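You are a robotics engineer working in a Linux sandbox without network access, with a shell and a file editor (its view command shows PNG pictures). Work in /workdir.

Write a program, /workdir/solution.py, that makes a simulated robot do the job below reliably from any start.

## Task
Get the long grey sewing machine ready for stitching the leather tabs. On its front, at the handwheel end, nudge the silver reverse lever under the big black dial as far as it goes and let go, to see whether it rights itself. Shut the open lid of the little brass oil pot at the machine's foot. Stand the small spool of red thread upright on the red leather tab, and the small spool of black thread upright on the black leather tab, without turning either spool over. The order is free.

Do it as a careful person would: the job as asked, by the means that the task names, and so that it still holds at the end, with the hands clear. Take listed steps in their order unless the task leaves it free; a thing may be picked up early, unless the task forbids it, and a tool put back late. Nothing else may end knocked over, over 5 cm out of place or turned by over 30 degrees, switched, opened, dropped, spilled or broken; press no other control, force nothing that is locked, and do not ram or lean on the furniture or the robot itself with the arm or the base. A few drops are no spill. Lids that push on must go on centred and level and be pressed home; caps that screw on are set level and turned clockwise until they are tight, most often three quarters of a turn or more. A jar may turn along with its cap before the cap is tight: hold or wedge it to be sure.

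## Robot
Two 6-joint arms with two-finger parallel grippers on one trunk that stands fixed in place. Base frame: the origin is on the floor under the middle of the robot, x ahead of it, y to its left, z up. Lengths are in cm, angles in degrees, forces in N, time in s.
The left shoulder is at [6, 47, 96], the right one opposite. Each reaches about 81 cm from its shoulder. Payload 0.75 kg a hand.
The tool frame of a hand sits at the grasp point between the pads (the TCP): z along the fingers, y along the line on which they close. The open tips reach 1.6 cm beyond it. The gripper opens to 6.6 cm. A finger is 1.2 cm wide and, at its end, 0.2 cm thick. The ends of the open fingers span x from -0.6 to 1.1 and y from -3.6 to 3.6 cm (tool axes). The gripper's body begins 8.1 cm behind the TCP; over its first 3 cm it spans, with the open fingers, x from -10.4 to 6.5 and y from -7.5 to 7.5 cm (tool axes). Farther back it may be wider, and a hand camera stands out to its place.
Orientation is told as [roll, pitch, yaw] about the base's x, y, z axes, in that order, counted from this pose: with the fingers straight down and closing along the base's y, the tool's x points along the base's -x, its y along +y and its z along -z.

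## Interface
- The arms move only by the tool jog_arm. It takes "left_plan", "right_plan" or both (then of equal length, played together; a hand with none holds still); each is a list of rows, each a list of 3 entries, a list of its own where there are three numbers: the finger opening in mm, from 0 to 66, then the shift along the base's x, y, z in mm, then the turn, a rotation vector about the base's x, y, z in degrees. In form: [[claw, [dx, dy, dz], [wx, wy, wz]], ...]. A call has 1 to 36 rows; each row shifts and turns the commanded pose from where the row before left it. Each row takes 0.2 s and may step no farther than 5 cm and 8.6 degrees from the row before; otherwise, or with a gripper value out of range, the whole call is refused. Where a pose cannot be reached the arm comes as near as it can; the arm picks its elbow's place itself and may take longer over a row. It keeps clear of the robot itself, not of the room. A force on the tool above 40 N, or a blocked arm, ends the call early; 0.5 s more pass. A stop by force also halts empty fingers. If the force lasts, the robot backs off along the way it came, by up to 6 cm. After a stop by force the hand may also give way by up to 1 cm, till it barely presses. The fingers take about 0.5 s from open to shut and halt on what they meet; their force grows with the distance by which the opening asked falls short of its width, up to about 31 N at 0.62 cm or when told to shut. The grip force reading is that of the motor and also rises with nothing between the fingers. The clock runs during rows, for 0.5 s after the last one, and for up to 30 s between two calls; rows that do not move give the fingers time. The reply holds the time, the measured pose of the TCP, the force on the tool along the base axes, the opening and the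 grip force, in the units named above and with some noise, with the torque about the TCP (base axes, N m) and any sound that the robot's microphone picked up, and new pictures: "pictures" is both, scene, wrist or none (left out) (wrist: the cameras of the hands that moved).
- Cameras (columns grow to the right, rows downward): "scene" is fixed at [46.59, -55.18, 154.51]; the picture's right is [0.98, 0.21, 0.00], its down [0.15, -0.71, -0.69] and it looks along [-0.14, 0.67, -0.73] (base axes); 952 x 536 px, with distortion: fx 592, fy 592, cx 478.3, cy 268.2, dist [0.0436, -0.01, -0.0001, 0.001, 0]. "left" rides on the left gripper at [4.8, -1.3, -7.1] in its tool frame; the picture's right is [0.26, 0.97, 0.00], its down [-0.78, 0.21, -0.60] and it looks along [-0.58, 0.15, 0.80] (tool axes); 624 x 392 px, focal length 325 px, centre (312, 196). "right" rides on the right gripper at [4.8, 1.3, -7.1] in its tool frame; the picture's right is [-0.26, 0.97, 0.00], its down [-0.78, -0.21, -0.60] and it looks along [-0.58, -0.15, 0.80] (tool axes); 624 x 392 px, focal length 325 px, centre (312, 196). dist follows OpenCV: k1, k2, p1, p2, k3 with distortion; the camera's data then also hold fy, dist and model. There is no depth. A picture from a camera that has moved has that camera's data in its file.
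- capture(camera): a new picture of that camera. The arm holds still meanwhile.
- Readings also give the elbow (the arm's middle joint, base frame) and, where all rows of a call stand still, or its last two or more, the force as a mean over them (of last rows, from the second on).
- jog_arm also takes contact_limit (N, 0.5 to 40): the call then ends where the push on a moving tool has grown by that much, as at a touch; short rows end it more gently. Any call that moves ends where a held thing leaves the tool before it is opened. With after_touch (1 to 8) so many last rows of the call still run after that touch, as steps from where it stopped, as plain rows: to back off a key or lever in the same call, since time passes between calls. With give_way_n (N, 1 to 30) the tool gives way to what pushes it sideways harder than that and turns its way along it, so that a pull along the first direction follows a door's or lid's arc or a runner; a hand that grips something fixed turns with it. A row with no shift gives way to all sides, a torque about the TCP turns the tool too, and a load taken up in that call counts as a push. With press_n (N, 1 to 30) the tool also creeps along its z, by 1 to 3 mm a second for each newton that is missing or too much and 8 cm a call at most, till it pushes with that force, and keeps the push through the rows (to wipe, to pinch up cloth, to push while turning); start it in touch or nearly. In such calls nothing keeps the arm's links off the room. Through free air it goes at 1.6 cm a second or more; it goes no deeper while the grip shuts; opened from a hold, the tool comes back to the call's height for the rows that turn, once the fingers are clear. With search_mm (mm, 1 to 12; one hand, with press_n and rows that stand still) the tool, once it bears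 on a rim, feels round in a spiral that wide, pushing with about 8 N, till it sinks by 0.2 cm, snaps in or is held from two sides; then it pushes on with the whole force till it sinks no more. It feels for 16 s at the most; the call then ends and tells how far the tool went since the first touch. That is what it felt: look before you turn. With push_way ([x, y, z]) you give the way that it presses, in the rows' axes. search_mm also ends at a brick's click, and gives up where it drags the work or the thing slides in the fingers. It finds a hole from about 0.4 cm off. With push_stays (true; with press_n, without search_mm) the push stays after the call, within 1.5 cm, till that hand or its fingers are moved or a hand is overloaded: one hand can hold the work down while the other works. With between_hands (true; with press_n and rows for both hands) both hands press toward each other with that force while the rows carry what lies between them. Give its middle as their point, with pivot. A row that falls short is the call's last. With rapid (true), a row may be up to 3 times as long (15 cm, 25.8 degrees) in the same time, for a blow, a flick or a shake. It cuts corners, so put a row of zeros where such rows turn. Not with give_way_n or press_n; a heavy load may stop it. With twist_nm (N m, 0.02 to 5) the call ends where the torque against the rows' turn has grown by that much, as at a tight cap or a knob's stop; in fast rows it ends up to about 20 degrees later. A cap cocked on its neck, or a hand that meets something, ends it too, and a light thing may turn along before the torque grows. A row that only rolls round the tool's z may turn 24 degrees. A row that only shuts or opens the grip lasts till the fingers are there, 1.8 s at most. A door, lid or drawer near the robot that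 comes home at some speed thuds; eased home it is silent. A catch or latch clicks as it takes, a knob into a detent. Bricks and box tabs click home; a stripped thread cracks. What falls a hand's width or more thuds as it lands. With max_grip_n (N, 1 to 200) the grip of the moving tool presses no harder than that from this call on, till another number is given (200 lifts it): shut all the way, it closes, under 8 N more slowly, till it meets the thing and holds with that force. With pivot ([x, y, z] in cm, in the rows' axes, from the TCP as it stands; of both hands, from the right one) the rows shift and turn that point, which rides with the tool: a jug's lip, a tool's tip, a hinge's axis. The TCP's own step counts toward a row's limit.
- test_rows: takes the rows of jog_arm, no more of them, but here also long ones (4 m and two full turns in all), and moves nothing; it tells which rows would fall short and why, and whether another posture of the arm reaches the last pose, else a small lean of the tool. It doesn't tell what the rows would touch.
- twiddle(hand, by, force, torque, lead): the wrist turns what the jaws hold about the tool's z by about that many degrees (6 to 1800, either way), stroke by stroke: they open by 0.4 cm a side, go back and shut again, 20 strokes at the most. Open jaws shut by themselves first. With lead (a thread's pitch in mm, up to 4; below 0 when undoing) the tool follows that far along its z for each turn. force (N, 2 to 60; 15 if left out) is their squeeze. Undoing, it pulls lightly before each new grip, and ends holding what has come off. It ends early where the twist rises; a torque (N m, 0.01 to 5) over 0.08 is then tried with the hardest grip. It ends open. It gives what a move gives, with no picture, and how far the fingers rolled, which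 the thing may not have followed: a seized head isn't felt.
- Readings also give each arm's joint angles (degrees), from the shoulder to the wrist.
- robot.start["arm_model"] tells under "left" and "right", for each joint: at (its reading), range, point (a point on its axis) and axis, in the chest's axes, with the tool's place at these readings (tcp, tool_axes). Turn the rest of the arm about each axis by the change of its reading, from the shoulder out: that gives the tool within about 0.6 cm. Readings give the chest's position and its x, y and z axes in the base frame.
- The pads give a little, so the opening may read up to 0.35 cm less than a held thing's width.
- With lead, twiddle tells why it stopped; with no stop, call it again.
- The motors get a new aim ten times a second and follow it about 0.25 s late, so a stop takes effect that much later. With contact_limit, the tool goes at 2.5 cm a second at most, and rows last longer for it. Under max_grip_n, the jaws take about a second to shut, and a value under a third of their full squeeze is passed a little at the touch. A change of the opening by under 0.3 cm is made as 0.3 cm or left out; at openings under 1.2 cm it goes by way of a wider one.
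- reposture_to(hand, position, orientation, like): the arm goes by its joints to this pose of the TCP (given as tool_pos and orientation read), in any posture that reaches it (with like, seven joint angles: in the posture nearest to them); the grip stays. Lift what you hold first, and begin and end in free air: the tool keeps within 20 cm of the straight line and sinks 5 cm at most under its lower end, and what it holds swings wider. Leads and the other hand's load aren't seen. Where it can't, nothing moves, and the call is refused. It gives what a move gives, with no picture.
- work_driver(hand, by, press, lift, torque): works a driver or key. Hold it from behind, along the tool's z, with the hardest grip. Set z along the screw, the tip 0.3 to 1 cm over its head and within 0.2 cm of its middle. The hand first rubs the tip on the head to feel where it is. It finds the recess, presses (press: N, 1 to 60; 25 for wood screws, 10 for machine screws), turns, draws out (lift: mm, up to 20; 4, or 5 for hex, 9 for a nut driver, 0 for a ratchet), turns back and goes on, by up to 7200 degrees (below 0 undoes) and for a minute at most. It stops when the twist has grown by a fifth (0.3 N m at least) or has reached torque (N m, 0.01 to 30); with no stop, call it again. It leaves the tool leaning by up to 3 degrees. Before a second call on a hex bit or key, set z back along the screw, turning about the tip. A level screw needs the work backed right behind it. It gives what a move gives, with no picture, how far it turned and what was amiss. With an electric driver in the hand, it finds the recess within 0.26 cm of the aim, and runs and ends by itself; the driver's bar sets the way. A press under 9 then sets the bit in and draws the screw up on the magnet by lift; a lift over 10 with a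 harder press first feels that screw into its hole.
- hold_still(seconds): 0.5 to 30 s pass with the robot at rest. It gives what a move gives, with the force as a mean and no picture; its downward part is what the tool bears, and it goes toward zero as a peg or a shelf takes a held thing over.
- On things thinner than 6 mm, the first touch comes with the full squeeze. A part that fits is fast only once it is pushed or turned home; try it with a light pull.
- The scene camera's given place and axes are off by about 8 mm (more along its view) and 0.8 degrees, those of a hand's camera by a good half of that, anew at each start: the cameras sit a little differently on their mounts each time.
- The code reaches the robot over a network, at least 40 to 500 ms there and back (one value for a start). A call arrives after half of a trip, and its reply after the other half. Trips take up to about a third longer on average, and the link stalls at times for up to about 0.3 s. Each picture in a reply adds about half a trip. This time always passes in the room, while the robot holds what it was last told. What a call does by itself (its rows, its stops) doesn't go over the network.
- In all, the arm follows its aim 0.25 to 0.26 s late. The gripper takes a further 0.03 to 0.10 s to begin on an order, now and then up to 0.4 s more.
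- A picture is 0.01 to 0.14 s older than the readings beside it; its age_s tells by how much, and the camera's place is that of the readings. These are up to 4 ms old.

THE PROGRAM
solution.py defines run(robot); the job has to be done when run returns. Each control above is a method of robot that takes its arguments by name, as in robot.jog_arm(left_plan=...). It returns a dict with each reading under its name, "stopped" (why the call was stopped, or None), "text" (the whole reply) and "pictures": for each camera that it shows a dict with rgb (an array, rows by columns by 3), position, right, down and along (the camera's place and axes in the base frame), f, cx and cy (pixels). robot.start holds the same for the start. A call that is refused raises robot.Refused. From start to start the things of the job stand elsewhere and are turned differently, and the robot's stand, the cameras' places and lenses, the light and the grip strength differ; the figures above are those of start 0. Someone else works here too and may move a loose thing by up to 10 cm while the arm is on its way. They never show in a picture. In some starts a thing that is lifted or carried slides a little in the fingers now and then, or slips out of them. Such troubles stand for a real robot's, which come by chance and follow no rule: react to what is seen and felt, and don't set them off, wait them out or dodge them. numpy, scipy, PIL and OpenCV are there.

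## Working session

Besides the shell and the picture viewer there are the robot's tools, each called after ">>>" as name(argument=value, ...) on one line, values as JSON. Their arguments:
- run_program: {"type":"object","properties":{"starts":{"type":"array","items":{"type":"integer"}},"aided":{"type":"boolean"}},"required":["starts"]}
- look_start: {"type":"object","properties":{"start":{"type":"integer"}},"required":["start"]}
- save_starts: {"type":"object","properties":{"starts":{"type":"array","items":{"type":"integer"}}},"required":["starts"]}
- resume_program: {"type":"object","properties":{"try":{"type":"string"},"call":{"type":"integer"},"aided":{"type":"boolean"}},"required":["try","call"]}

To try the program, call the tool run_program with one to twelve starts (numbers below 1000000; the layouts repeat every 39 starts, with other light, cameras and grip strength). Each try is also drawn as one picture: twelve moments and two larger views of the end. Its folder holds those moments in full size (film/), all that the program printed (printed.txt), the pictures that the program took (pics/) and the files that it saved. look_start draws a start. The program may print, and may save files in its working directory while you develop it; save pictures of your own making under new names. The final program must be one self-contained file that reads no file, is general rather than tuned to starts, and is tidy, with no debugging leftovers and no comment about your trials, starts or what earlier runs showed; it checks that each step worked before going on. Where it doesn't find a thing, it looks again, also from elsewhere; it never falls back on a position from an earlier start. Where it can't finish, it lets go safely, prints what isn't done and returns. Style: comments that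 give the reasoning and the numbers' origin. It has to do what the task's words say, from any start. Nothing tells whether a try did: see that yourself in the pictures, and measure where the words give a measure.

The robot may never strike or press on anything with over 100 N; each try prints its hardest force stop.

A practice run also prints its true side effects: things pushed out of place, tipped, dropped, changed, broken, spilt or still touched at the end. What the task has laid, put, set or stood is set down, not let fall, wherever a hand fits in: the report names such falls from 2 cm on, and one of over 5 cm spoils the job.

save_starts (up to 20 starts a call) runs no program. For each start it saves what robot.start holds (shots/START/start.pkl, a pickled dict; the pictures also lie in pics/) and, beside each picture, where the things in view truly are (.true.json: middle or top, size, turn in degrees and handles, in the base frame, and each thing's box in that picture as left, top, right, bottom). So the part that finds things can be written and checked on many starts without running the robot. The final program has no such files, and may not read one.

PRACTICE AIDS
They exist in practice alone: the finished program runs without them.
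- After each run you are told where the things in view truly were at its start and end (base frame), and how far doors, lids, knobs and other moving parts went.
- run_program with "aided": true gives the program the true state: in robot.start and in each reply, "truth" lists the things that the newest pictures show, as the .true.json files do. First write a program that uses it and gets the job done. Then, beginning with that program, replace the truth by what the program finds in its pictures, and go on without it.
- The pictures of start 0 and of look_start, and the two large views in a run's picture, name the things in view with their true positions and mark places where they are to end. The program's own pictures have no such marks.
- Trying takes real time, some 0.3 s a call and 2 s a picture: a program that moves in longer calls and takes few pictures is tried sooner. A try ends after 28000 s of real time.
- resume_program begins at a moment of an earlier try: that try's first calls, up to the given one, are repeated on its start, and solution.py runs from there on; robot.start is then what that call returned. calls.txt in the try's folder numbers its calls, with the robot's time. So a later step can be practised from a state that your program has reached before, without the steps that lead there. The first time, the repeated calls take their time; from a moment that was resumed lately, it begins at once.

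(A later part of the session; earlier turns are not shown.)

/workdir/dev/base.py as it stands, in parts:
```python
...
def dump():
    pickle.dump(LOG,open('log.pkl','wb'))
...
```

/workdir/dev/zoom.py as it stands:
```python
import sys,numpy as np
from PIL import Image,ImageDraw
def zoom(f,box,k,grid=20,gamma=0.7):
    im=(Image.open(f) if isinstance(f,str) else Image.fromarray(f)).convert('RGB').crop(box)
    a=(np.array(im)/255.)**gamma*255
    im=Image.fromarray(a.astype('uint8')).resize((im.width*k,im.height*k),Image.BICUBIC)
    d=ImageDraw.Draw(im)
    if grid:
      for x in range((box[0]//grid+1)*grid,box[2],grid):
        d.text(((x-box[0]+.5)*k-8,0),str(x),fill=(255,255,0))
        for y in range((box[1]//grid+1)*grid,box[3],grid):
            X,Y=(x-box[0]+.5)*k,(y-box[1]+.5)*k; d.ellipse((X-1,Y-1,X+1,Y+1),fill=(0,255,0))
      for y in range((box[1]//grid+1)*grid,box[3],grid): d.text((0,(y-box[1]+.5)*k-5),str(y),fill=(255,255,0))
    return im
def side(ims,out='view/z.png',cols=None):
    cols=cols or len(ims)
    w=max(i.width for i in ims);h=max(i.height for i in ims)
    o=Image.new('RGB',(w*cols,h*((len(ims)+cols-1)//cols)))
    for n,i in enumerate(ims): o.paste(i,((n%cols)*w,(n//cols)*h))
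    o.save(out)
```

View /workdir/view/z.png

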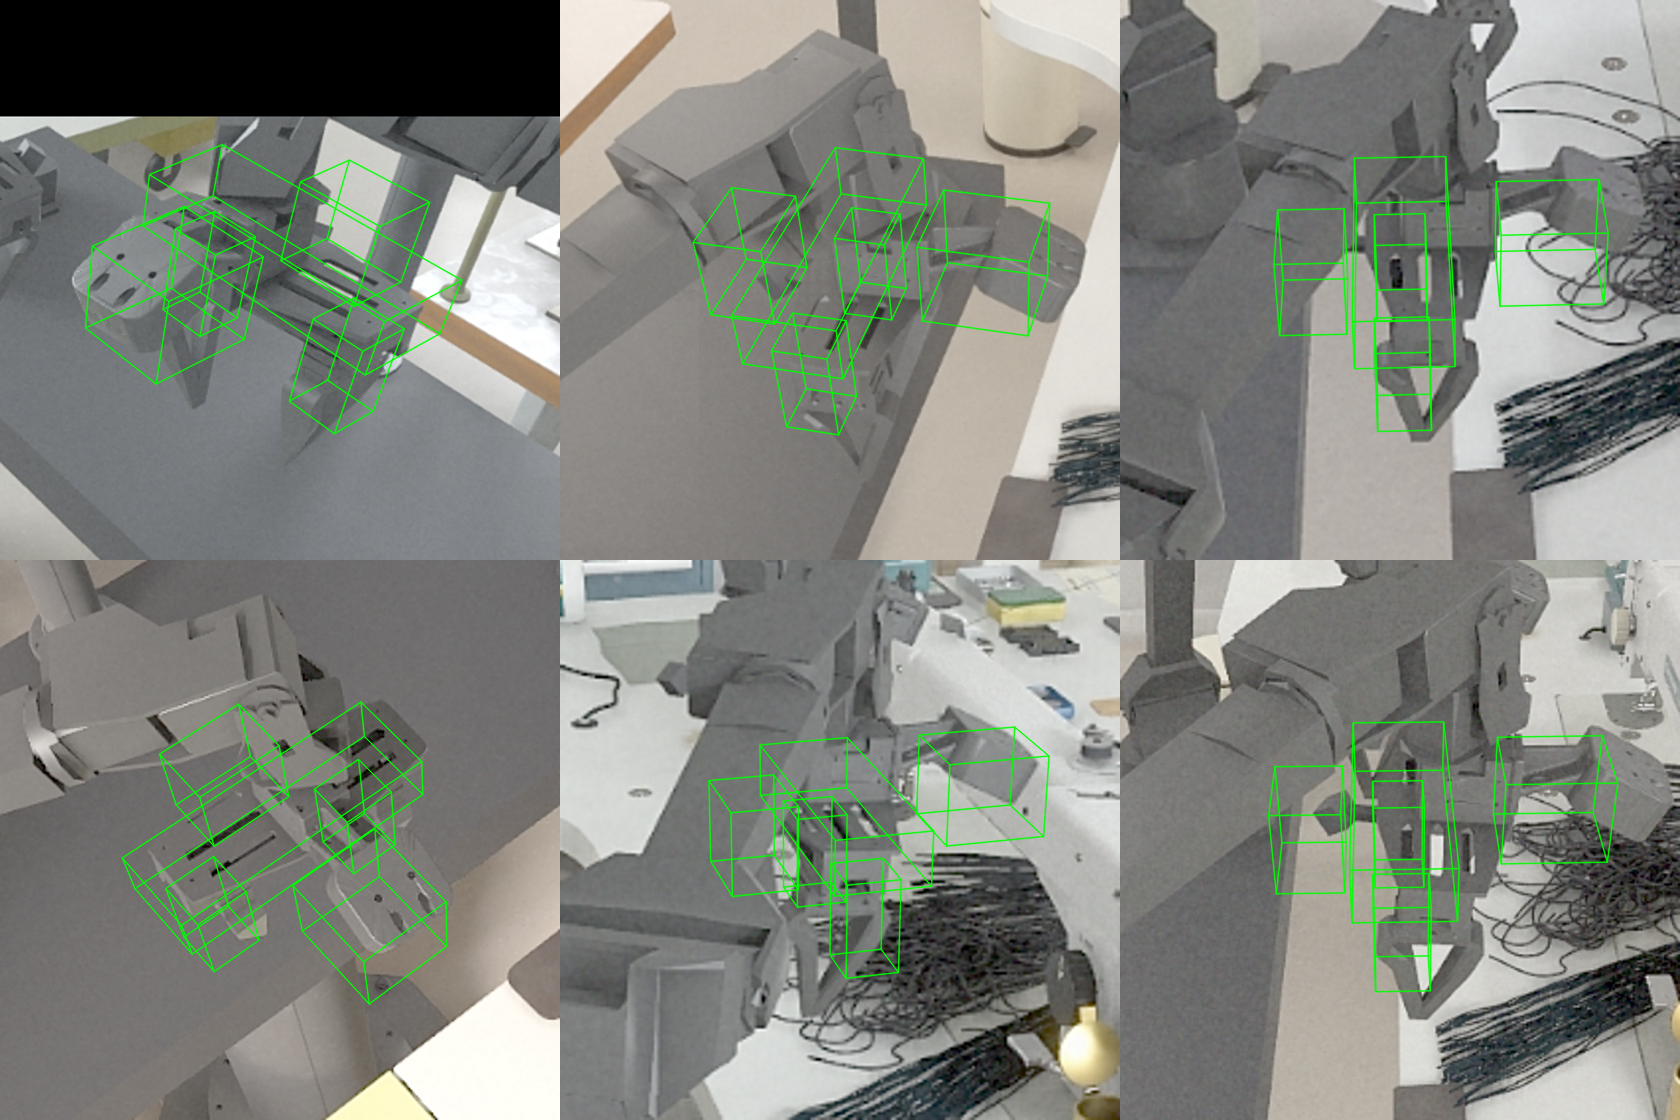

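```bash
cd /workdir; cat > dev/p1_vision.py <<'E'
"""Ready the sewing machine: try the reverse lever, shut the oil pot, stand the spools on their tabs.

Lengths are in cm and angles in degrees, in the base frame unless said otherwise.

The hands lie some degrees and millimetres from where the motors say, so nothing is reached
for blindly. Each thing is found by fitting its outline in a hand camera's picture; its known
size gives its distance, and the look is repeated from closer by, where the error no longer tells.
"""
import itertools
from collections import namedtuple

import cv2
import numpy as np
from scipy.ndimage import map_coordinates
from scipy.spatial.transform import Rotation

X, Y, UP = np.eye(3)


# ---------------------------------------------------------------------------------------------
# Shapes
# ---------------------------------------------------------------------------------------------

def turn(vector):
    """The rotation matrix of a rotation vector in degrees."""
    return Rotation.from_rotvec(vector, degrees=True).as_matrix()


def turn_between(old, new):
    """The rotation vector, in degrees, that takes the axes `old` to `new`."""
    return Rotation.from_matrix(new @ old.T).as_rotvec(degrees=True)


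def unit(vectors):
    return vectors / np.maximum(np.linalg.norm(vectors, axis=-1, keepdims=True), 1e-9)


def ring(middle, axis, radius, count=36):
    """Points on a circle about `axis`."""
    first = unit(np.cross(axis, [0.36, 0.48, 0.8]))
    second = np.cross(unit(axis), first)
    angles = np.linspace(0, 2 * np.pi, count, endpoint=False)[:, None]
    return middle + radius * (np.cos(angles) * first + np.sin(angles) * second)


def cylinder(one_end, other_end, radius):
    axis = other_end - one_end
    return np.vstack([ring(one_end, axis, radius), ring(other_end, axis, radius)])


def grid(*values):
    return np.array(list(itertools.product(*values)), float)


# A convex body, given by points, that shows higher (sign 1) or lower (sign -1) than its
# surroundings in one layer of a picture. In a list of parts, the earlier ones hide the later.
Part = namedtuple("Part", "points layer sign")

# The sizes below were measured in close pictures; they are the things' own, not places.
# The machine's are told from the table top under the middle of the oil pot. The robot faces the
# machine's front squarely, so x runs into that front and y from the handwheel to the needle.
POT_RADIUS, POT_FOOT, POT_RIM = 2.24, 0.25, 6.5
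LID_HINGE = np.array([0.0, 2.56, 6.6])       # the hinge runs along x
LID_OPEN = 110.0
DIAL_FACE = np.array([0.6, 10.86, 10.5])
DIAL_RADIUS, DIAL_DEPTH = 2.68, 1.8
LEVER_PIVOT = np.array([4.7, 11.86, 5.0])    # the lever turns about y, its paddle going down
PADDLE = grid([-2.1, 0.1], [9.96, 13.76], [5.1, 5.45])
LEVER_SWING = 22.0
SPOOL_RADIUS, SPOOL_HEIGHT = 1.4, 4.3
THREAD_RADIUS, THREAD_LOW, THREAD_HIGH = 1.24, 0.75, 3.9
BORE_RADIUS = 0.29
TAB_LENGTH, TAB_WIDTH, TAB_THICKNESS = 11.0, 6.0, 0.3
FULL_OPEN = 6.6

# A finger, in tool axes, as cross-sections: z, then its span in x, then its span outward
# from the pad. The tip lies 1.6 beyond the TCP, a little to the camera's side of it.
FINGER = [(1.6, (-0.15, 0.85), (0.03, 0.18)),
          (-1.0, (-1.04, 1.36), (0.26, 1.37)),
          (-4.3, (-2.7, 2.3), (0.0, 3.3))]


def finger(side, opening, sections=FINGER):
    """The corners of one finger (side 1 or -1), in tool axes."""
    return np.vstack([grid(span, side * (opening / 2 + np.array(out)), [z])
                      for z, span, out in sections])


def machine_parts(origin):
    return [Part(origin + cylinder(POT_FOOT * UP, POT_RIM * UP, POT_RADIUS), "brass", 1),
            Part(origin + cylinder(DIAL_FACE, DIAL_FACE + DIAL_DEPTH * X, DIAL_RADIUS), "light", -1)]


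def spool_parts(foot, axis=UP):
    """Bore, upper flange, thread and lower flange. Red thread is dark in green light, too."""
    def at(height):
        return foot + height * axis
    return [Part(ring(at(SPOOL_HEIGHT), axis, BORE_RADIUS), "light", -1),
            Part(cylinder(at(THREAD_HIGH), at(SPOOL_HEIGHT), SPOOL_RADIUS), "light", 1),
            Part(cylinder(at(THREAD_LOW), at(THREAD_HIGH), THREAD_RADIUS), "light", -1),
            Part(cylinder(foot, at(0.4), SPOOL_RADIUS), "light", 1)]


def tab_parts(colour, middle, yaw):
    """The tab as a rectangle with corners rounded by 0.8, its length along `yaw`."""
    corner = 0.8
    shape = np.vstack([ring(point, UP, corner, 16) for point in grid(
        np.array([-1, 1]) * (TAB_LENGTH / 2 - corner), np.array([-1, 1]) * (TAB_WIDTH / 2 - corner), [0])])
    points = middle + shape @ turn(yaw * UP).T
    return [Part(points, "red", 1) if colour == "red" else Part(points, "light", -1)]


# ---------------------------------------------------------------------------------------------
# Pictures, and fitting outlines in them
# ---------------------------------------------------------------------------------------------

class Picture:
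    """A hand camera's picture, with the camera at `eye` and its right, down, along in `axes`."""

    def __init__(self, data, eye, axes, pivot):
        self.eye, self.axes, self.pivot = eye, axes, pivot
        self.focal = data["f"]
        self.centre = np.array([data["cx"], data["cy"]]) - 0.5
        rgb = cv2.GaussianBlur(data["rgb"].astype(np.float32), (0, 0), 0.7)
        # Table and machine are near white: the palest sixth of the picture gives exposure and cast.
        palest = rgb.min(axis=2)
        rgb = rgb / rgb[palest >= np.percentile(palest, 84)].mean(axis=0)
        red, green, blue = np.moveaxis(np.log(rgb + 0.06), 2, 0)   # 0.06 damps grain in the dark
        self.layers = {
            "light": rgb[..., 1],
            "shade": green,
            "red": red - green,
            # Brass has green over blue like the yellow table leaf, but red over green as well.
            "brass": green - blue + 1.5 * np.minimum(red - green, 0.25),
        }
        self.hidden = np.zeros(palest.shape, np.uint8)

    def project(self, points, lean=None):
        """Pixels of points; `lean` turns the camera about the TCP by that rotation vector."""
        if lean is not None:
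            points = self.pivot + (points - self.pivot) @ turn(lean)
        local = (points - self.eye) @ self.axes.T
        return local[..., :2] / np.maximum(local[..., 2:], 0.5) * self.focal + self.centre

    def hide(self, points):
        """Leave out what a convex body covers, with a rim for blur and small errors."""
        hull = cv2.convexHull(np.round(self.project(points)).astype(np.int32))
        cv2.fillConvexPoly(self.hidden, hull, 1)
        cv2.polylines(self.hidden, [hull], True, 1, 9)

    def shows(self, pixels):
        height, width = self.hidden.shape
        column, row = np.moveaxis(np.round(pixels).astype(int), -1, 0)
        inside = (column >= 2) & (column < width - 2) & (row >= 2) & (row < height - 2)
        return inside & (self.hidden[row.clip(0, height - 1), column.clip(0, width - 1)] == 0)

    def read(self, layer, pixels):
        return map_coordinates(self.layers[layer], [pixels[..., 1], pixels[..., 0]],
                               order=1, mode="nearest")

    def probe(self, layer, points):
        """The layer's values where these points show, masked where they don't."""
        pixels = self.project(points)
        return np.ma.array(self.read(layer, pixels), mask=~self.shows(pixels))

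    def rays(self, chosen, step):
        """Directions through every step-th pixel that is chosen and not hidden."""
        row, column = np.nonzero((chosen & (self.hidden == 0))[::step, ::step])
        flat = (np.c_[column, row] * step - self.centre) / self.focal
        return unit(np.c_[flat, np.ones(len(flat))] @ self.axes)

    def on_level(self, chosen, step, height, farthest):
        """Where those rays meet the level plane at `height`, up to a distance."""
        rays = self.rays(chosen, step)
        length = (height - self.eye[2]) / np.minimum(rays[:, 2], -1e-6)
        return (self.eye + length[:, None] * rays)[(length > 0) & (length < farthest)]


def trace(picture, parts, lean):
    """Samples along the parts' visible outlines, each tied to a point between two corners.

    Gives the corners' indices (into all the parts' points), the share of the way between them,
    the outward normals and the part's number; and for each part the share of it that shows.
    """
    rows, in_view, hulls, offset = [], [], [], 0
    for number, part in enumerate(parts):
        pixels = picture.project(part.points, lean)
        first = cv2.convexHull(pixels.astype(np.float32), returnPoints=False)[:, 0]
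        second = np.roll(first, -1)
        edges = pixels[second] - pixels[first]
        lengths = np.linalg.norm(edges, axis=1)
        normals = unit(edges[:, ::-1] * [1, -1])
        count = int(np.clip(lengths.sum() / 3, 8, 64))
        along = (np.arange(count) + 0.5) / count * lengths.sum()
        edge = np.searchsorted(np.cumsum(lengths), along)
        share = 1 - (np.cumsum(lengths)[edge] - along) / np.maximum(lengths[edge], 1e-9)
        samples = pixels[first[edge]] + share[:, None] * edges[edge]
        free = np.ones(count, bool)
        for corners, outward in hulls:
            free &= ((samples[:, None] - corners) * outward).sum(axis=2).max(axis=1) > 1.5
        keep = free & picture.shows(samples)
        in_view.append(keep.sum() / max(free.sum(), 1))
        rows.append((offset + first[edge][keep], offset + second[edge][keep], share[keep, None],
                     normals[edge][keep], np.full(keep.sum(), number)))
        hulls.append((pixels[first], normals))
        offset += len(part.points)
    return [np.concatenate(column) for column in zip(*rows)], np.array(in_view)


def nearest_edges(picture, part, pixels, normals, reach):
    """For each sample, how far along its normal the part's edge lies, and how strong it is."""
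    steps = np.arange(-reach - 1, reach + 1.01, 0.5)
    values = part.sign * picture.read(part.layer, pixels[:, None] + steps[:, None] * normals[:, None])
    drop, steps = values[:, :-4] - values[:, 4:], steps[2:-2]
    best = (drop * np.exp(-0.7 * (steps / reach) ** 2)).argmax(axis=1).clip(1, len(steps) - 2)
    before, peak, after = (drop[np.arange(len(best)), best + k] for k in (-1, 0, 1))
    bend = np.minimum(before - 2 * peak + after, -1e-6)
    return steps[best] + 0.5 * np.clip(0.5 * (before - after) / bend, -1, 1), peak


# values: the shape's numbers; lean: the hand's turn beyond what was assumed; in_view and
# matched: for each part, the share of its outline that shows, and of that, that lies on an edge.
Fit = namedtuple("Fit", "values lean in_view matched")


def fit_outlines(picture, shape, guess, spread, lean_spread, reach):
    """Adjust the numbers of `shape(values)` till its parts' outlines lie on the picture's edges.

    `spread` is how far each number may be expected to be off, `lean_spread` the same for the
    hand's direction, and `reach` (cm) how far from the outlines edges are sought at first.
    """
    prior = np.r_[np.zeros(3), guess]
    spread = np.r_[np.full(3, lean_spread), spread]
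    state = prior.copy()
    distance = np.linalg.norm(shape(guess)[0].points.mean(axis=0) - picture.eye)
    for shrink in (1, 0.8, 0.6, 0.45, 0.3, 0.2, 0.1, 0):
        window = max(3.0, shrink * reach * picture.focal / distance)
        parts = shape(state[3:])
        (first, second, share, normals, owner), in_view = trace(picture, parts, state[:3])

        def pixels_at(trial):
            points = np.vstack([part.points for part in shape(trial[3:])])
            return picture.project(points[first] * (1 - share) + points[second] * share, trial[:3])

        pixels = pixels_at(state)
        offset, strength = np.zeros((2, len(owner)))
        for number, part in enumerate(parts):
            own = owner == number
            offset[own], strength[own] = nearest_edges(picture, part, pixels[own], normals[own], window)
        slopes = np.stack([((pixels_at(state + step) - pixels) * normals).sum(axis=1) / 1e-3
                           for step in 1e-3 * np.eye(len(state))], axis=1)
        change = np.zeros(len(state))
        for _ in range(4):
            # Faint and far-off edges count little. Neighbours err alike, hence 2 px a sample.
            miss = offset - slopes @ change
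            weight = np.clip(strength / 0.15, 0, 1) / (1 + (3 * miss / window) ** 2) / 2.0 ** 2
            change = np.linalg.solve(slopes.T @ (weight[:, None] * slopes) + np.diag(spread ** -2.0),
                                     slopes.T @ (weight * offset) - (state - prior) / spread ** 2)
        state = state + change
    good = (np.abs(offset - slopes @ change) < 1.5) & (strength > 0.03)
    matched = [good[owner == number].sum() / max((owner == number).sum(), 1) for number in range(len(parts))]
    return Fit(state[3:], state[:3], in_view, np.array(matched))


def best_apart(places, scores, least, apart, count):
    """Indices of the best-scoring places, no two of them closer than `apart`."""
    scores, chosen = np.ma.filled(scores, -np.inf).copy(), []
    while len(chosen) < count and len(scores) and scores.max() > least:
        chosen.append(scores.argmax())
        scores[np.linalg.norm(places - places[chosen[-1]], axis=1) < apart] = -np.inf
    return chosen


# ---------------------------------------------------------------------------------------------
# Finding the things: a few probes score every likely place, then the outlines confirm the best
# ---------------------------------------------------------------------------------------------

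def find_camera_shift(picture):
    """How far the camera sits from its given place on the hand, judged by the open fingertips.

    The picture is in tool axes. Gives the shift and the share of the tips' outlines matched.
    """
    def shape(shift):
        return [Part(finger(side, FULL_OPEN, FINGER[:2]) - shift, "light", -1) for side in (1, -1)]

    (first, second, share, normals, _), _ = trace(picture, shape(np.zeros(3)), None)
    points = np.vstack([part.points for part in shape(np.zeros(3))])
    real = np.maximum(points[first, 2], points[second, 2]) > 0   # not the cut across the finger
    samples = (points[first] * (1 - share) + points[second] * share)[real][::2]
    normals = normals[real][::2]
    shifts = grid(*[np.arange(-1.4, 1.41, 0.1)] * 3)             # the mount errs by 0.35 each way
    pixels = picture.project(samples - shifts[:, None])
    contrast = picture.read("shade", pixels + 3 * normals) - picture.read("shade", pixels - 3 * normals)
    best = shifts[contrast.clip(-0.5, 0.5).mean(axis=1).argmax()]
    fit = fit_outlines(picture, shape, best, np.full(3, 0.5), 0.01, 0.15)
    return fit.values, fit.matched.min()


def fit_machine(picture, guess, spread, lean_spread, reach):
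    fit = fit_outlines(picture, machine_parts, guess, np.full(3, spread), lean_spread, reach)
    return fit if fit.in_view.min() > 0.45 and fit.matched.min() > 0.55 else None


def find_machine(picture, lean_spread):
    """The fit of the brass pot with the black dial beside it, or None."""
    rays = picture.rays(picture.layers["brass"] > 0.75, 3)
    if not len(rays):
        return None
    rays = rays[::1 + len(rays) // 1500]
    middles = (picture.eye + np.geomspace(11, 75, 36)[:, None, None] * rays).reshape(-1, 3)
    origins = middles - 3.4 * UP
    across = unit(np.cross(UP, middles - picture.eye))[:, None]
    inner, outer = (middles[:, None] + offsets[:, :1] * across + offsets[:, 1:] * UP for offsets in
                    (grid([-1.6, 0, 1.6], [-3, -1, 1]), grid([-3.2, 3.2], [-1, 1])))
    pot = picture.probe("brass", inner).clip(0, 0.9).mean(axis=1) - picture.probe("brass", outer).mean(axis=1)
    face = picture.probe("shade", origins[:, None] + ring(DIAL_FACE, X, 1.4, 6))
    wall = picture.probe("shade", origins[:, None] + ring(DIAL_FACE + X, X, 4.0, 8))
    dial = (wall.mean(axis=1) - face.mean(axis=1) - wall.std(axis=1) / 2).clip(-1, 1.2)
    for index in best_apart(origins, pot + dial, 0.7, 2.0, 5):
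        fit = fit_machine(picture, origins[index], 3.0, lean_spread, 1.5)
        if fit:
            return fit
    return None


def spool_scores(picture, feet):
    """How much each place looks like a standing spool: dark thread between white flanges."""
    toward = unit((picture.eye - feet) * [1, 1, 0])
    across = np.cross(UP, toward)

    def shade(offsets):
        offsets = np.array(offsets)
        return picture.probe("shade", feet[:, None] + offsets[:, :1] * toward[:, None]
                             + offsets[:, 1:2] * across[:, None] + offsets[:, 2:] * UP)

    thread = shade([(out, side, height) for out, side in ((1.24, 0), (0.9, 0.85), (0.9, -0.85))
                    for height in (1.4, 3.0)]).max(axis=1)
    top = shade(ring(SPOOL_HEIGHT * UP, UP, 0.9, 6)).min(axis=1)
    foot = shade([(1.35, 0.35, 0.3), (1.35, -0.35, 0.3)]).mean(axis=1)
    sides = shade([(0, 1.9, 2.0), (0, -1.9, 2.0)]).min(axis=1)
    bore = shade([(0, 0, SPOOL_HEIGHT)])[:, 0]
    extras = sum(np.ma.filled(gain.clip(-0.6, 0.6), 0.0) for gain in (foot - thread, sides - thread, top - bore))
    return (top - thread).clip(-1, 0.9) + 0.5 * extras


def thread_colour(picture, foot):
    """'red' or 'black' by the side of the thread that faces the camera; None if it is neither."""
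    toward = unit((picture.eye - foot) * [1, 1, 0])
    points = np.array([foot + THREAD_RADIUS * turn(angle * UP) @ toward + height * UP
                       for angle in (-40, 0, 40) for height in (1.4, 2.2, 3.0)])
    red, brass, light = (np.ma.median(picture.probe(layer, points)) for layer in ("red", "brass", "light"))
    if red is np.ma.masked:
        return None
    return "red" if red > 0.5 else "black" if red < 0.2 and brass < 0.4 and light < 0.55 else None


def find_spools(picture, table, lean_spread):
    """The feet of the standing spools in the picture, by colour."""
    found = {}
    middles = picture.on_level(picture.layers["light"] < 0.6, 2, table + 2.3, 65)
    feet = middles - 2.3 * UP
    for index in best_apart(feet, spool_scores(picture, feet), 0.9, 2.0, 6):
        fit = fit_outlines(picture, spool_parts, feet[index], [2, 2, 0.8], lean_spread, 0.6)
        if fit.in_view[1:3].min() > 0.6 and fit.matched[1] > 0.3 and fit.matched.mean() > 0.55:
            # The colour is read where the spool shows, so with the fit's lean taken out again.
            shown = picture.pivot + (fit.values - picture.pivot) @ turn(fit.lean)
            colour = thread_colour(picture, shown)
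            if colour:
                found.setdefault(colour, fit.values)
    return found


Tab = namedtuple("Tab", "middle yaw")   # the middle of its upper face; the way its length runs


def fit_tab(picture, colour, guess, lean_spread, least_in_view):
    fit = fit_outlines(picture, lambda values: tab_parts(colour, values[:3], values[3]),
                       np.r_[guess.middle, guess.yaw], [2, 2, 0.6, 15], lean_spread, 1.2)
    if fit.in_view[0] >= least_in_view and fit.matched[0] > 0.6:
        return Tab(fit.values[:3], fit.values[3])
    return None


def find_tab(picture, colour, table, lean_spread):
    """The leather tab of this colour, or None."""
    layer, sign = ("red", 1) if colour == "red" else ("shade", -1)
    likely = picture.layers["red"] > 0.4
    if colour == "black":
        likely = (picture.layers["light"] < 0.6) & (picture.layers["red"] < 0.3)
    middles = picture.on_level(likely, 5, table + TAB_THICKNESS, 55)
    places = np.array([np.r_[middle, yaw] for middle in middles[::1 + len(middles) // 3000]
                       for yaw in range(0, 180, 15)]).reshape(-1, 4)
    if not len(places):
        return None
    axes = np.transpose(turn(places[:, 3:] * UP), (0, 2, 1))
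    # Probes lie about 0.8 within and without the tab's edge. Leather is even; the cords are not.
    inner = grid([-4.6, -2.3, 0, 2.3, 4.6], [-2.1, 0, 2.1], [0])
    outer = np.vstack([grid([-4.5, -1.5, 1.5, 4.5], [-3.9, 3.9], [0]), grid([-6.4, 6.4], [-2, 0, 2], [0])])
    within, without = (sign * picture.probe(layer, places[:, None, :3] + offsets @ axes)
                       for offsets in (inner, outer))
    contrast = (np.ma.median(within, axis=1)[:, None] - without).clip(-0.3, 0.6)
    scores = contrast.sum(axis=1) / len(outer) - np.abs(within - within.mean(axis=1)[:, None]).mean(axis=1)
    for index in best_apart(places[:, :3], scores, 0.12, 3.0, 4):
        tab = fit_tab(picture, colour, Tab(places[index, :3], places[index, 3]), lean_spread, 0.6)
        if tab:
            # A black tab is told from a red one, and either from a shadow, by its own colour.
            face = tab.middle + 0.6 * inner @ turn(tab.yaw * UP).T
            red, light = (np.ma.median(picture.probe(name, face)) for name in ("red", "light"))
            if (red > 0.4) if colour == "red" else (red < 0.3 and light < 0.6):
                return tab
    return None
E
cat > dev/tv.py <<'E'
import sys,pickle,json,time
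sys.path.insert(0,'dev')
from p1_vision import *
from zoom import side,Image
R0=np.diag([-1.,1,-1])
def pose(rep,sd): return np.array(rep[sd+'_tool_pos']),Rotation.from_euler('xyz',rep[sd+'_orientation'],degrees=True).as_matrix()@R0
def toolpic(rep,sd):
    c=rep['pictures'][sd];p,R=pose(rep,sd)
    return Picture(c,R.T@(c['position']-p),np.array([c['right'],c['down'],c['along']])@R,np.zeros(3))
def basepic(rep,sd,shift,lean=np.zeros(3)):
    c=rep['pictures'][sd];p,R=pose(rep,sd);D=turn(R@lean)
    pic=Picture(c,p+D@(c['position']-p+R@shift),np.array([c['right'],c['down'],c['along']])@D.T,p)
    for s in(1,-1): pic.hide(p+finger(s,rep[sd+'_gripper_width'])@(D@R).T)
    return pic
def draw(im,pic,parts,lean=None,col=(0,255,0)):
    for pt in parts:
        uv=pic.project(pt.points,lean);cv2.polylines(im,[cv2.convexHull((uv*16).astype('i4'))],True,col,1,cv2.LINE_AA,4)
def canvas(rep,sd,pic):
    im=rep['pictures'][sd]['rgb'].copy();cs,_=cv2.findContours(pic.hidden,cv2.RETR_LIST,cv2.CHAIN_APPROX_NONE);cv2.drawContours(im,cs,-1,(0,120,255),1);return im
if __name__=='__main__':
  ims=[]
  for s in range(26):
    d=pickle.load(open(f'shots/{s}/start.pkl','rb'))
    for sd in('left','right'):
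        t0=time.time()
        sh,q=find_camera_shift(toolpic(d,sd));pic=basepic(d,sd,sh);im=canvas(d,sd,pic)
        T=json.load(open(f'shots/{s}/pics/000_{sd}.true.json'))['things']
        o=f'{s} {sd[0]} {sh.round(2)} {q:.2f}'
        m=find_machine(pic,3)
        if m:
            tr=[x for x in json.load(open(f'shots/{s}/pics/000_scene.true.json'))['things'] if x['name']=='reverse lever'][0]['pivot']
            o+=f' M {(m.values-np.array(tr)+[4.7,8.36,5]).round(1)} {m.lean.round(1)} {m.in_view.round(1)} {m.matched.round(1)}';draw(im,pic,machine_parts(m.values),m.lean)
        sp=find_spools(pic,82,3)
        o+=f" spools {sum(x['name']=='thread spool' and 'box' in x for x in T)}:"+','.join(sp)
        for k,v in sp.items(): draw(im,pic,spool_parts(v)[1:3])
        o+=f" tabs {sum(x['name']=='leather tab' and 'box' in x for x in T)}:"
        for k in('red','black'):
            t=find_tab(pic,k,82,3)
            if t: o+=k+' ';draw(im,pic,tab_parts(k,*t))
        print(o,f'{time.time()-t0:.1f}s');ims.append(Image.fromarray(im))
  pickle.dump(ims,open('/tmp/ims.pkl','wb'))
E
python3 dev/tv.py
```

```text
0 l [ 0.68 -0.49 -0.45] 0.38 spools 0: tabs 0: 0.4s
0 r [-0.11 -0.53  0.33] 0.62 spools 2:black tabs 2:red  0.4s
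1 l [ 0.47  0.39 -0.07] 0.62 spools 0: tabs 0: 0.5s
1 r [-0.   -0.59  0.59] 0.53 spools 1: tabs 2:red  0.5s
2 l [ 0.21 -0.31 -0.17] 0.42 M [-1.2  2.  -0.6] [0.8 0.4 1.4] [0.5 1. ] [0.8 1. ] spools 0: tabs 2:black  0.5s
2 r [ 0.17  0.02 -0.17] 0.61 spools 2:black,red tabs 2:black  0.5s
3 l [-0.45 -0.74  0.52] 0.41 spools 2: tabs 2:black  0.5s
3 r [ 0.04 -0.44  0.06] 0.61 spools 2: tabs 2:red black  0.4s
4 l [ 0.08  0.05 -1.27] 0.36 spools 1: tabs 2:black  0.5s
4 r [ 0.39 -0.09  0.01] 0.64 spools 2:red tabs 2:red  0.5s
5 l [0.09 0.03 0.36] 0.61 spools 0: tabs 0: 0.4s
5 r [-0.38 -0.04 -0.14] 0.61 spools 1:red tabs 2:red  0.4s
6 l [ 0.16 -0.13  0.04] 0.59 spools 0: tabs 0:black  0.3s
6 r [-0.57  0.39  0.63] 0.28 spools 2:black tabs 2:red black  0.4s
7 l [-0.01  0.11 -0.29] 0.06 spools 1: tabs 1:black  0.6s
7 r [-0.1   0.38  0.09] 0.58 spools 2:red tabs 2:red  0.4s
8 l [-0.25  0.01 -0.26] 0.34 M [-2.6  0.1 -1. ] [1.7 1.  1.2] [0.9 1. ] [0.7 1. ] spools 0: tabs 1: 0.6s
8 r [ 0.17 -0.03  0.02] 0.52 spools 2:black,red tabs 2:red black  0.5s
9 l [-0.06  0.58 -0.06] 0.53 spools 0: tabs 0: 0.2s
9 r [ 0.26  0.85 -0.44] 0.58 spools 2:black tabs 2:red  0.5s
10 l [-0.14 -0.38  0.02] 0.61 spools 0: tabs 0: 0.2s
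10 r [-0.4  -0.34  0.09] 0.47 spools 2:red tabs 2:red black  0.5s
11 l [ 0.58 -0.15 -0.08] 0.59 spools 0: tabs 0:black  0.5s
11 r [-0.09 -0.11 -0.5 ] 0.61 spools 2:black,red tabs 2:red  0.4s
12 l [ 0.39 -0.42  0.46] 0.53 spools 0: tabs 0:black  0.4s
12 r [ 0.14 -0.44 -0.39] 0.44 spools 2:black,red tabs 2:red  0.5s
13 l [ 0.1   0.07 -0.08] 0.42 M [ 0.6 -0.   0.2] [0.2 1.  1.2] [1. 1.] [0.7 1. ] spools 0: tabs 2:black  0.4s
13 r [-0.09 -0.33  0.24] 0.61 spools 2: tabs 2:red  0.4s
14 l [ 0.04 -0.31  1.1 ] 0.31 spools 1: tabs 2:black  0.5s
14 r [0.05 0.15 0.06] 0.59 spools 1:red tabs 2:red black  0.4s
15 l [-0.46  0.33 -0.01] 0.47 M [ 1.6 -0.1  0.8] [-2.  -0.4  2.5] [1. 1.] [0.7 1. ] spools 1: tabs 2:black  0.4s
15 r [ 1.21  0.1  -0.57] 0.62 spools 2:red,black tabs 2:red black  0.5s
16 l [-0.54 -0.21  0.62] 0.62 spools 0: tabs 0: 0.2s
16 r [-0.45  0.15  0.7 ] 0.61 spools 2:red tabs 2:red  0.5s
17 l [-0.1   0.02  0.84] 0.39 M [ 0.   0.8 -0.9] [ 1.4  2.2 -1. ] [0.5 1. ] [0.8 1. ] spools 0: tabs 1:black  0.5s
17 r [-0.39 -0.01  0.08] 0.61 spools 2:red,black tabs 2:red  0.5s
18 l [ 0.04 -0.17  0.84] 0.27 spools 0: tabs 1: 0.5s
18 r [-0.01 -0.1   0.52] 0.56 spools 2:black tabs 2:red black  0.4s
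19 l [-0.23  0.37  1.08] 0.27 spools 0: tabs 0:black  0.6s
19 r [0.21 0.27 0.26] 0.64 spools 2: tabs 2:red  0.4s
20 l [-0.94  0.17 -0.03] 0.48 spools 0: tabs 0: 0.3s
20 r [-0.32 -0.16  0.02] 0.48 spools 2:red tabs 2:red  0.3s
21 l [ 0.17 -0.03  1.25] 0.38 spools 0: tabs 1:black  0.6s
21 r [ 0.9  -0.19 -1.03] 0.62 spools 2: tabs 2:red black  0.4s
22 l [ 0.38 -0.08 -0.95] 0.42 spools 0: tabs 2:black  0.5s
22 r [ 0.08 -0.82 -0.03] 0.53 spools 1:red tabs 2:red black  0.5s
23 l [-0.65 -0.05  1.31] 0.34 M [-1.2  0.6 -1.3] [ 2.4  2.6 -2.1] [0.7 1. ] [0.8 1. ] spools 0: tabs 2:black  0.6s
23 r [-0.12 -0.08 -0.88] 0.58 spools 2:red tabs 2:red  0.3s
24 l [-0.1  -0.12 -0.65] 0.55 spools 0: tabs 0: 0.5s
24 r [-0.21 -0.25  1.  ] 0.17 spools 1:black tabs 2:red black  0.5s
25 l [ 0.14 -0.03 -0.19] 0.34 spools 0: tabs 2:black  0.5s
25 r [ 0.35 -0.08  0.19] 0.62 spools 2:red,black tabs 2:red black  0.4s
```

```bash
cd /workdir; python3 -c "
import sys,pickle; sys.path.insert(0,'dev')
from zoom import *
ims=pickle.load(open('/tmp/ims.pkl','rb'))
side([ims[i] for i in (1,5,7,12,13,27,38,39,43)],cols=3)"
```

```text
(no output)
```

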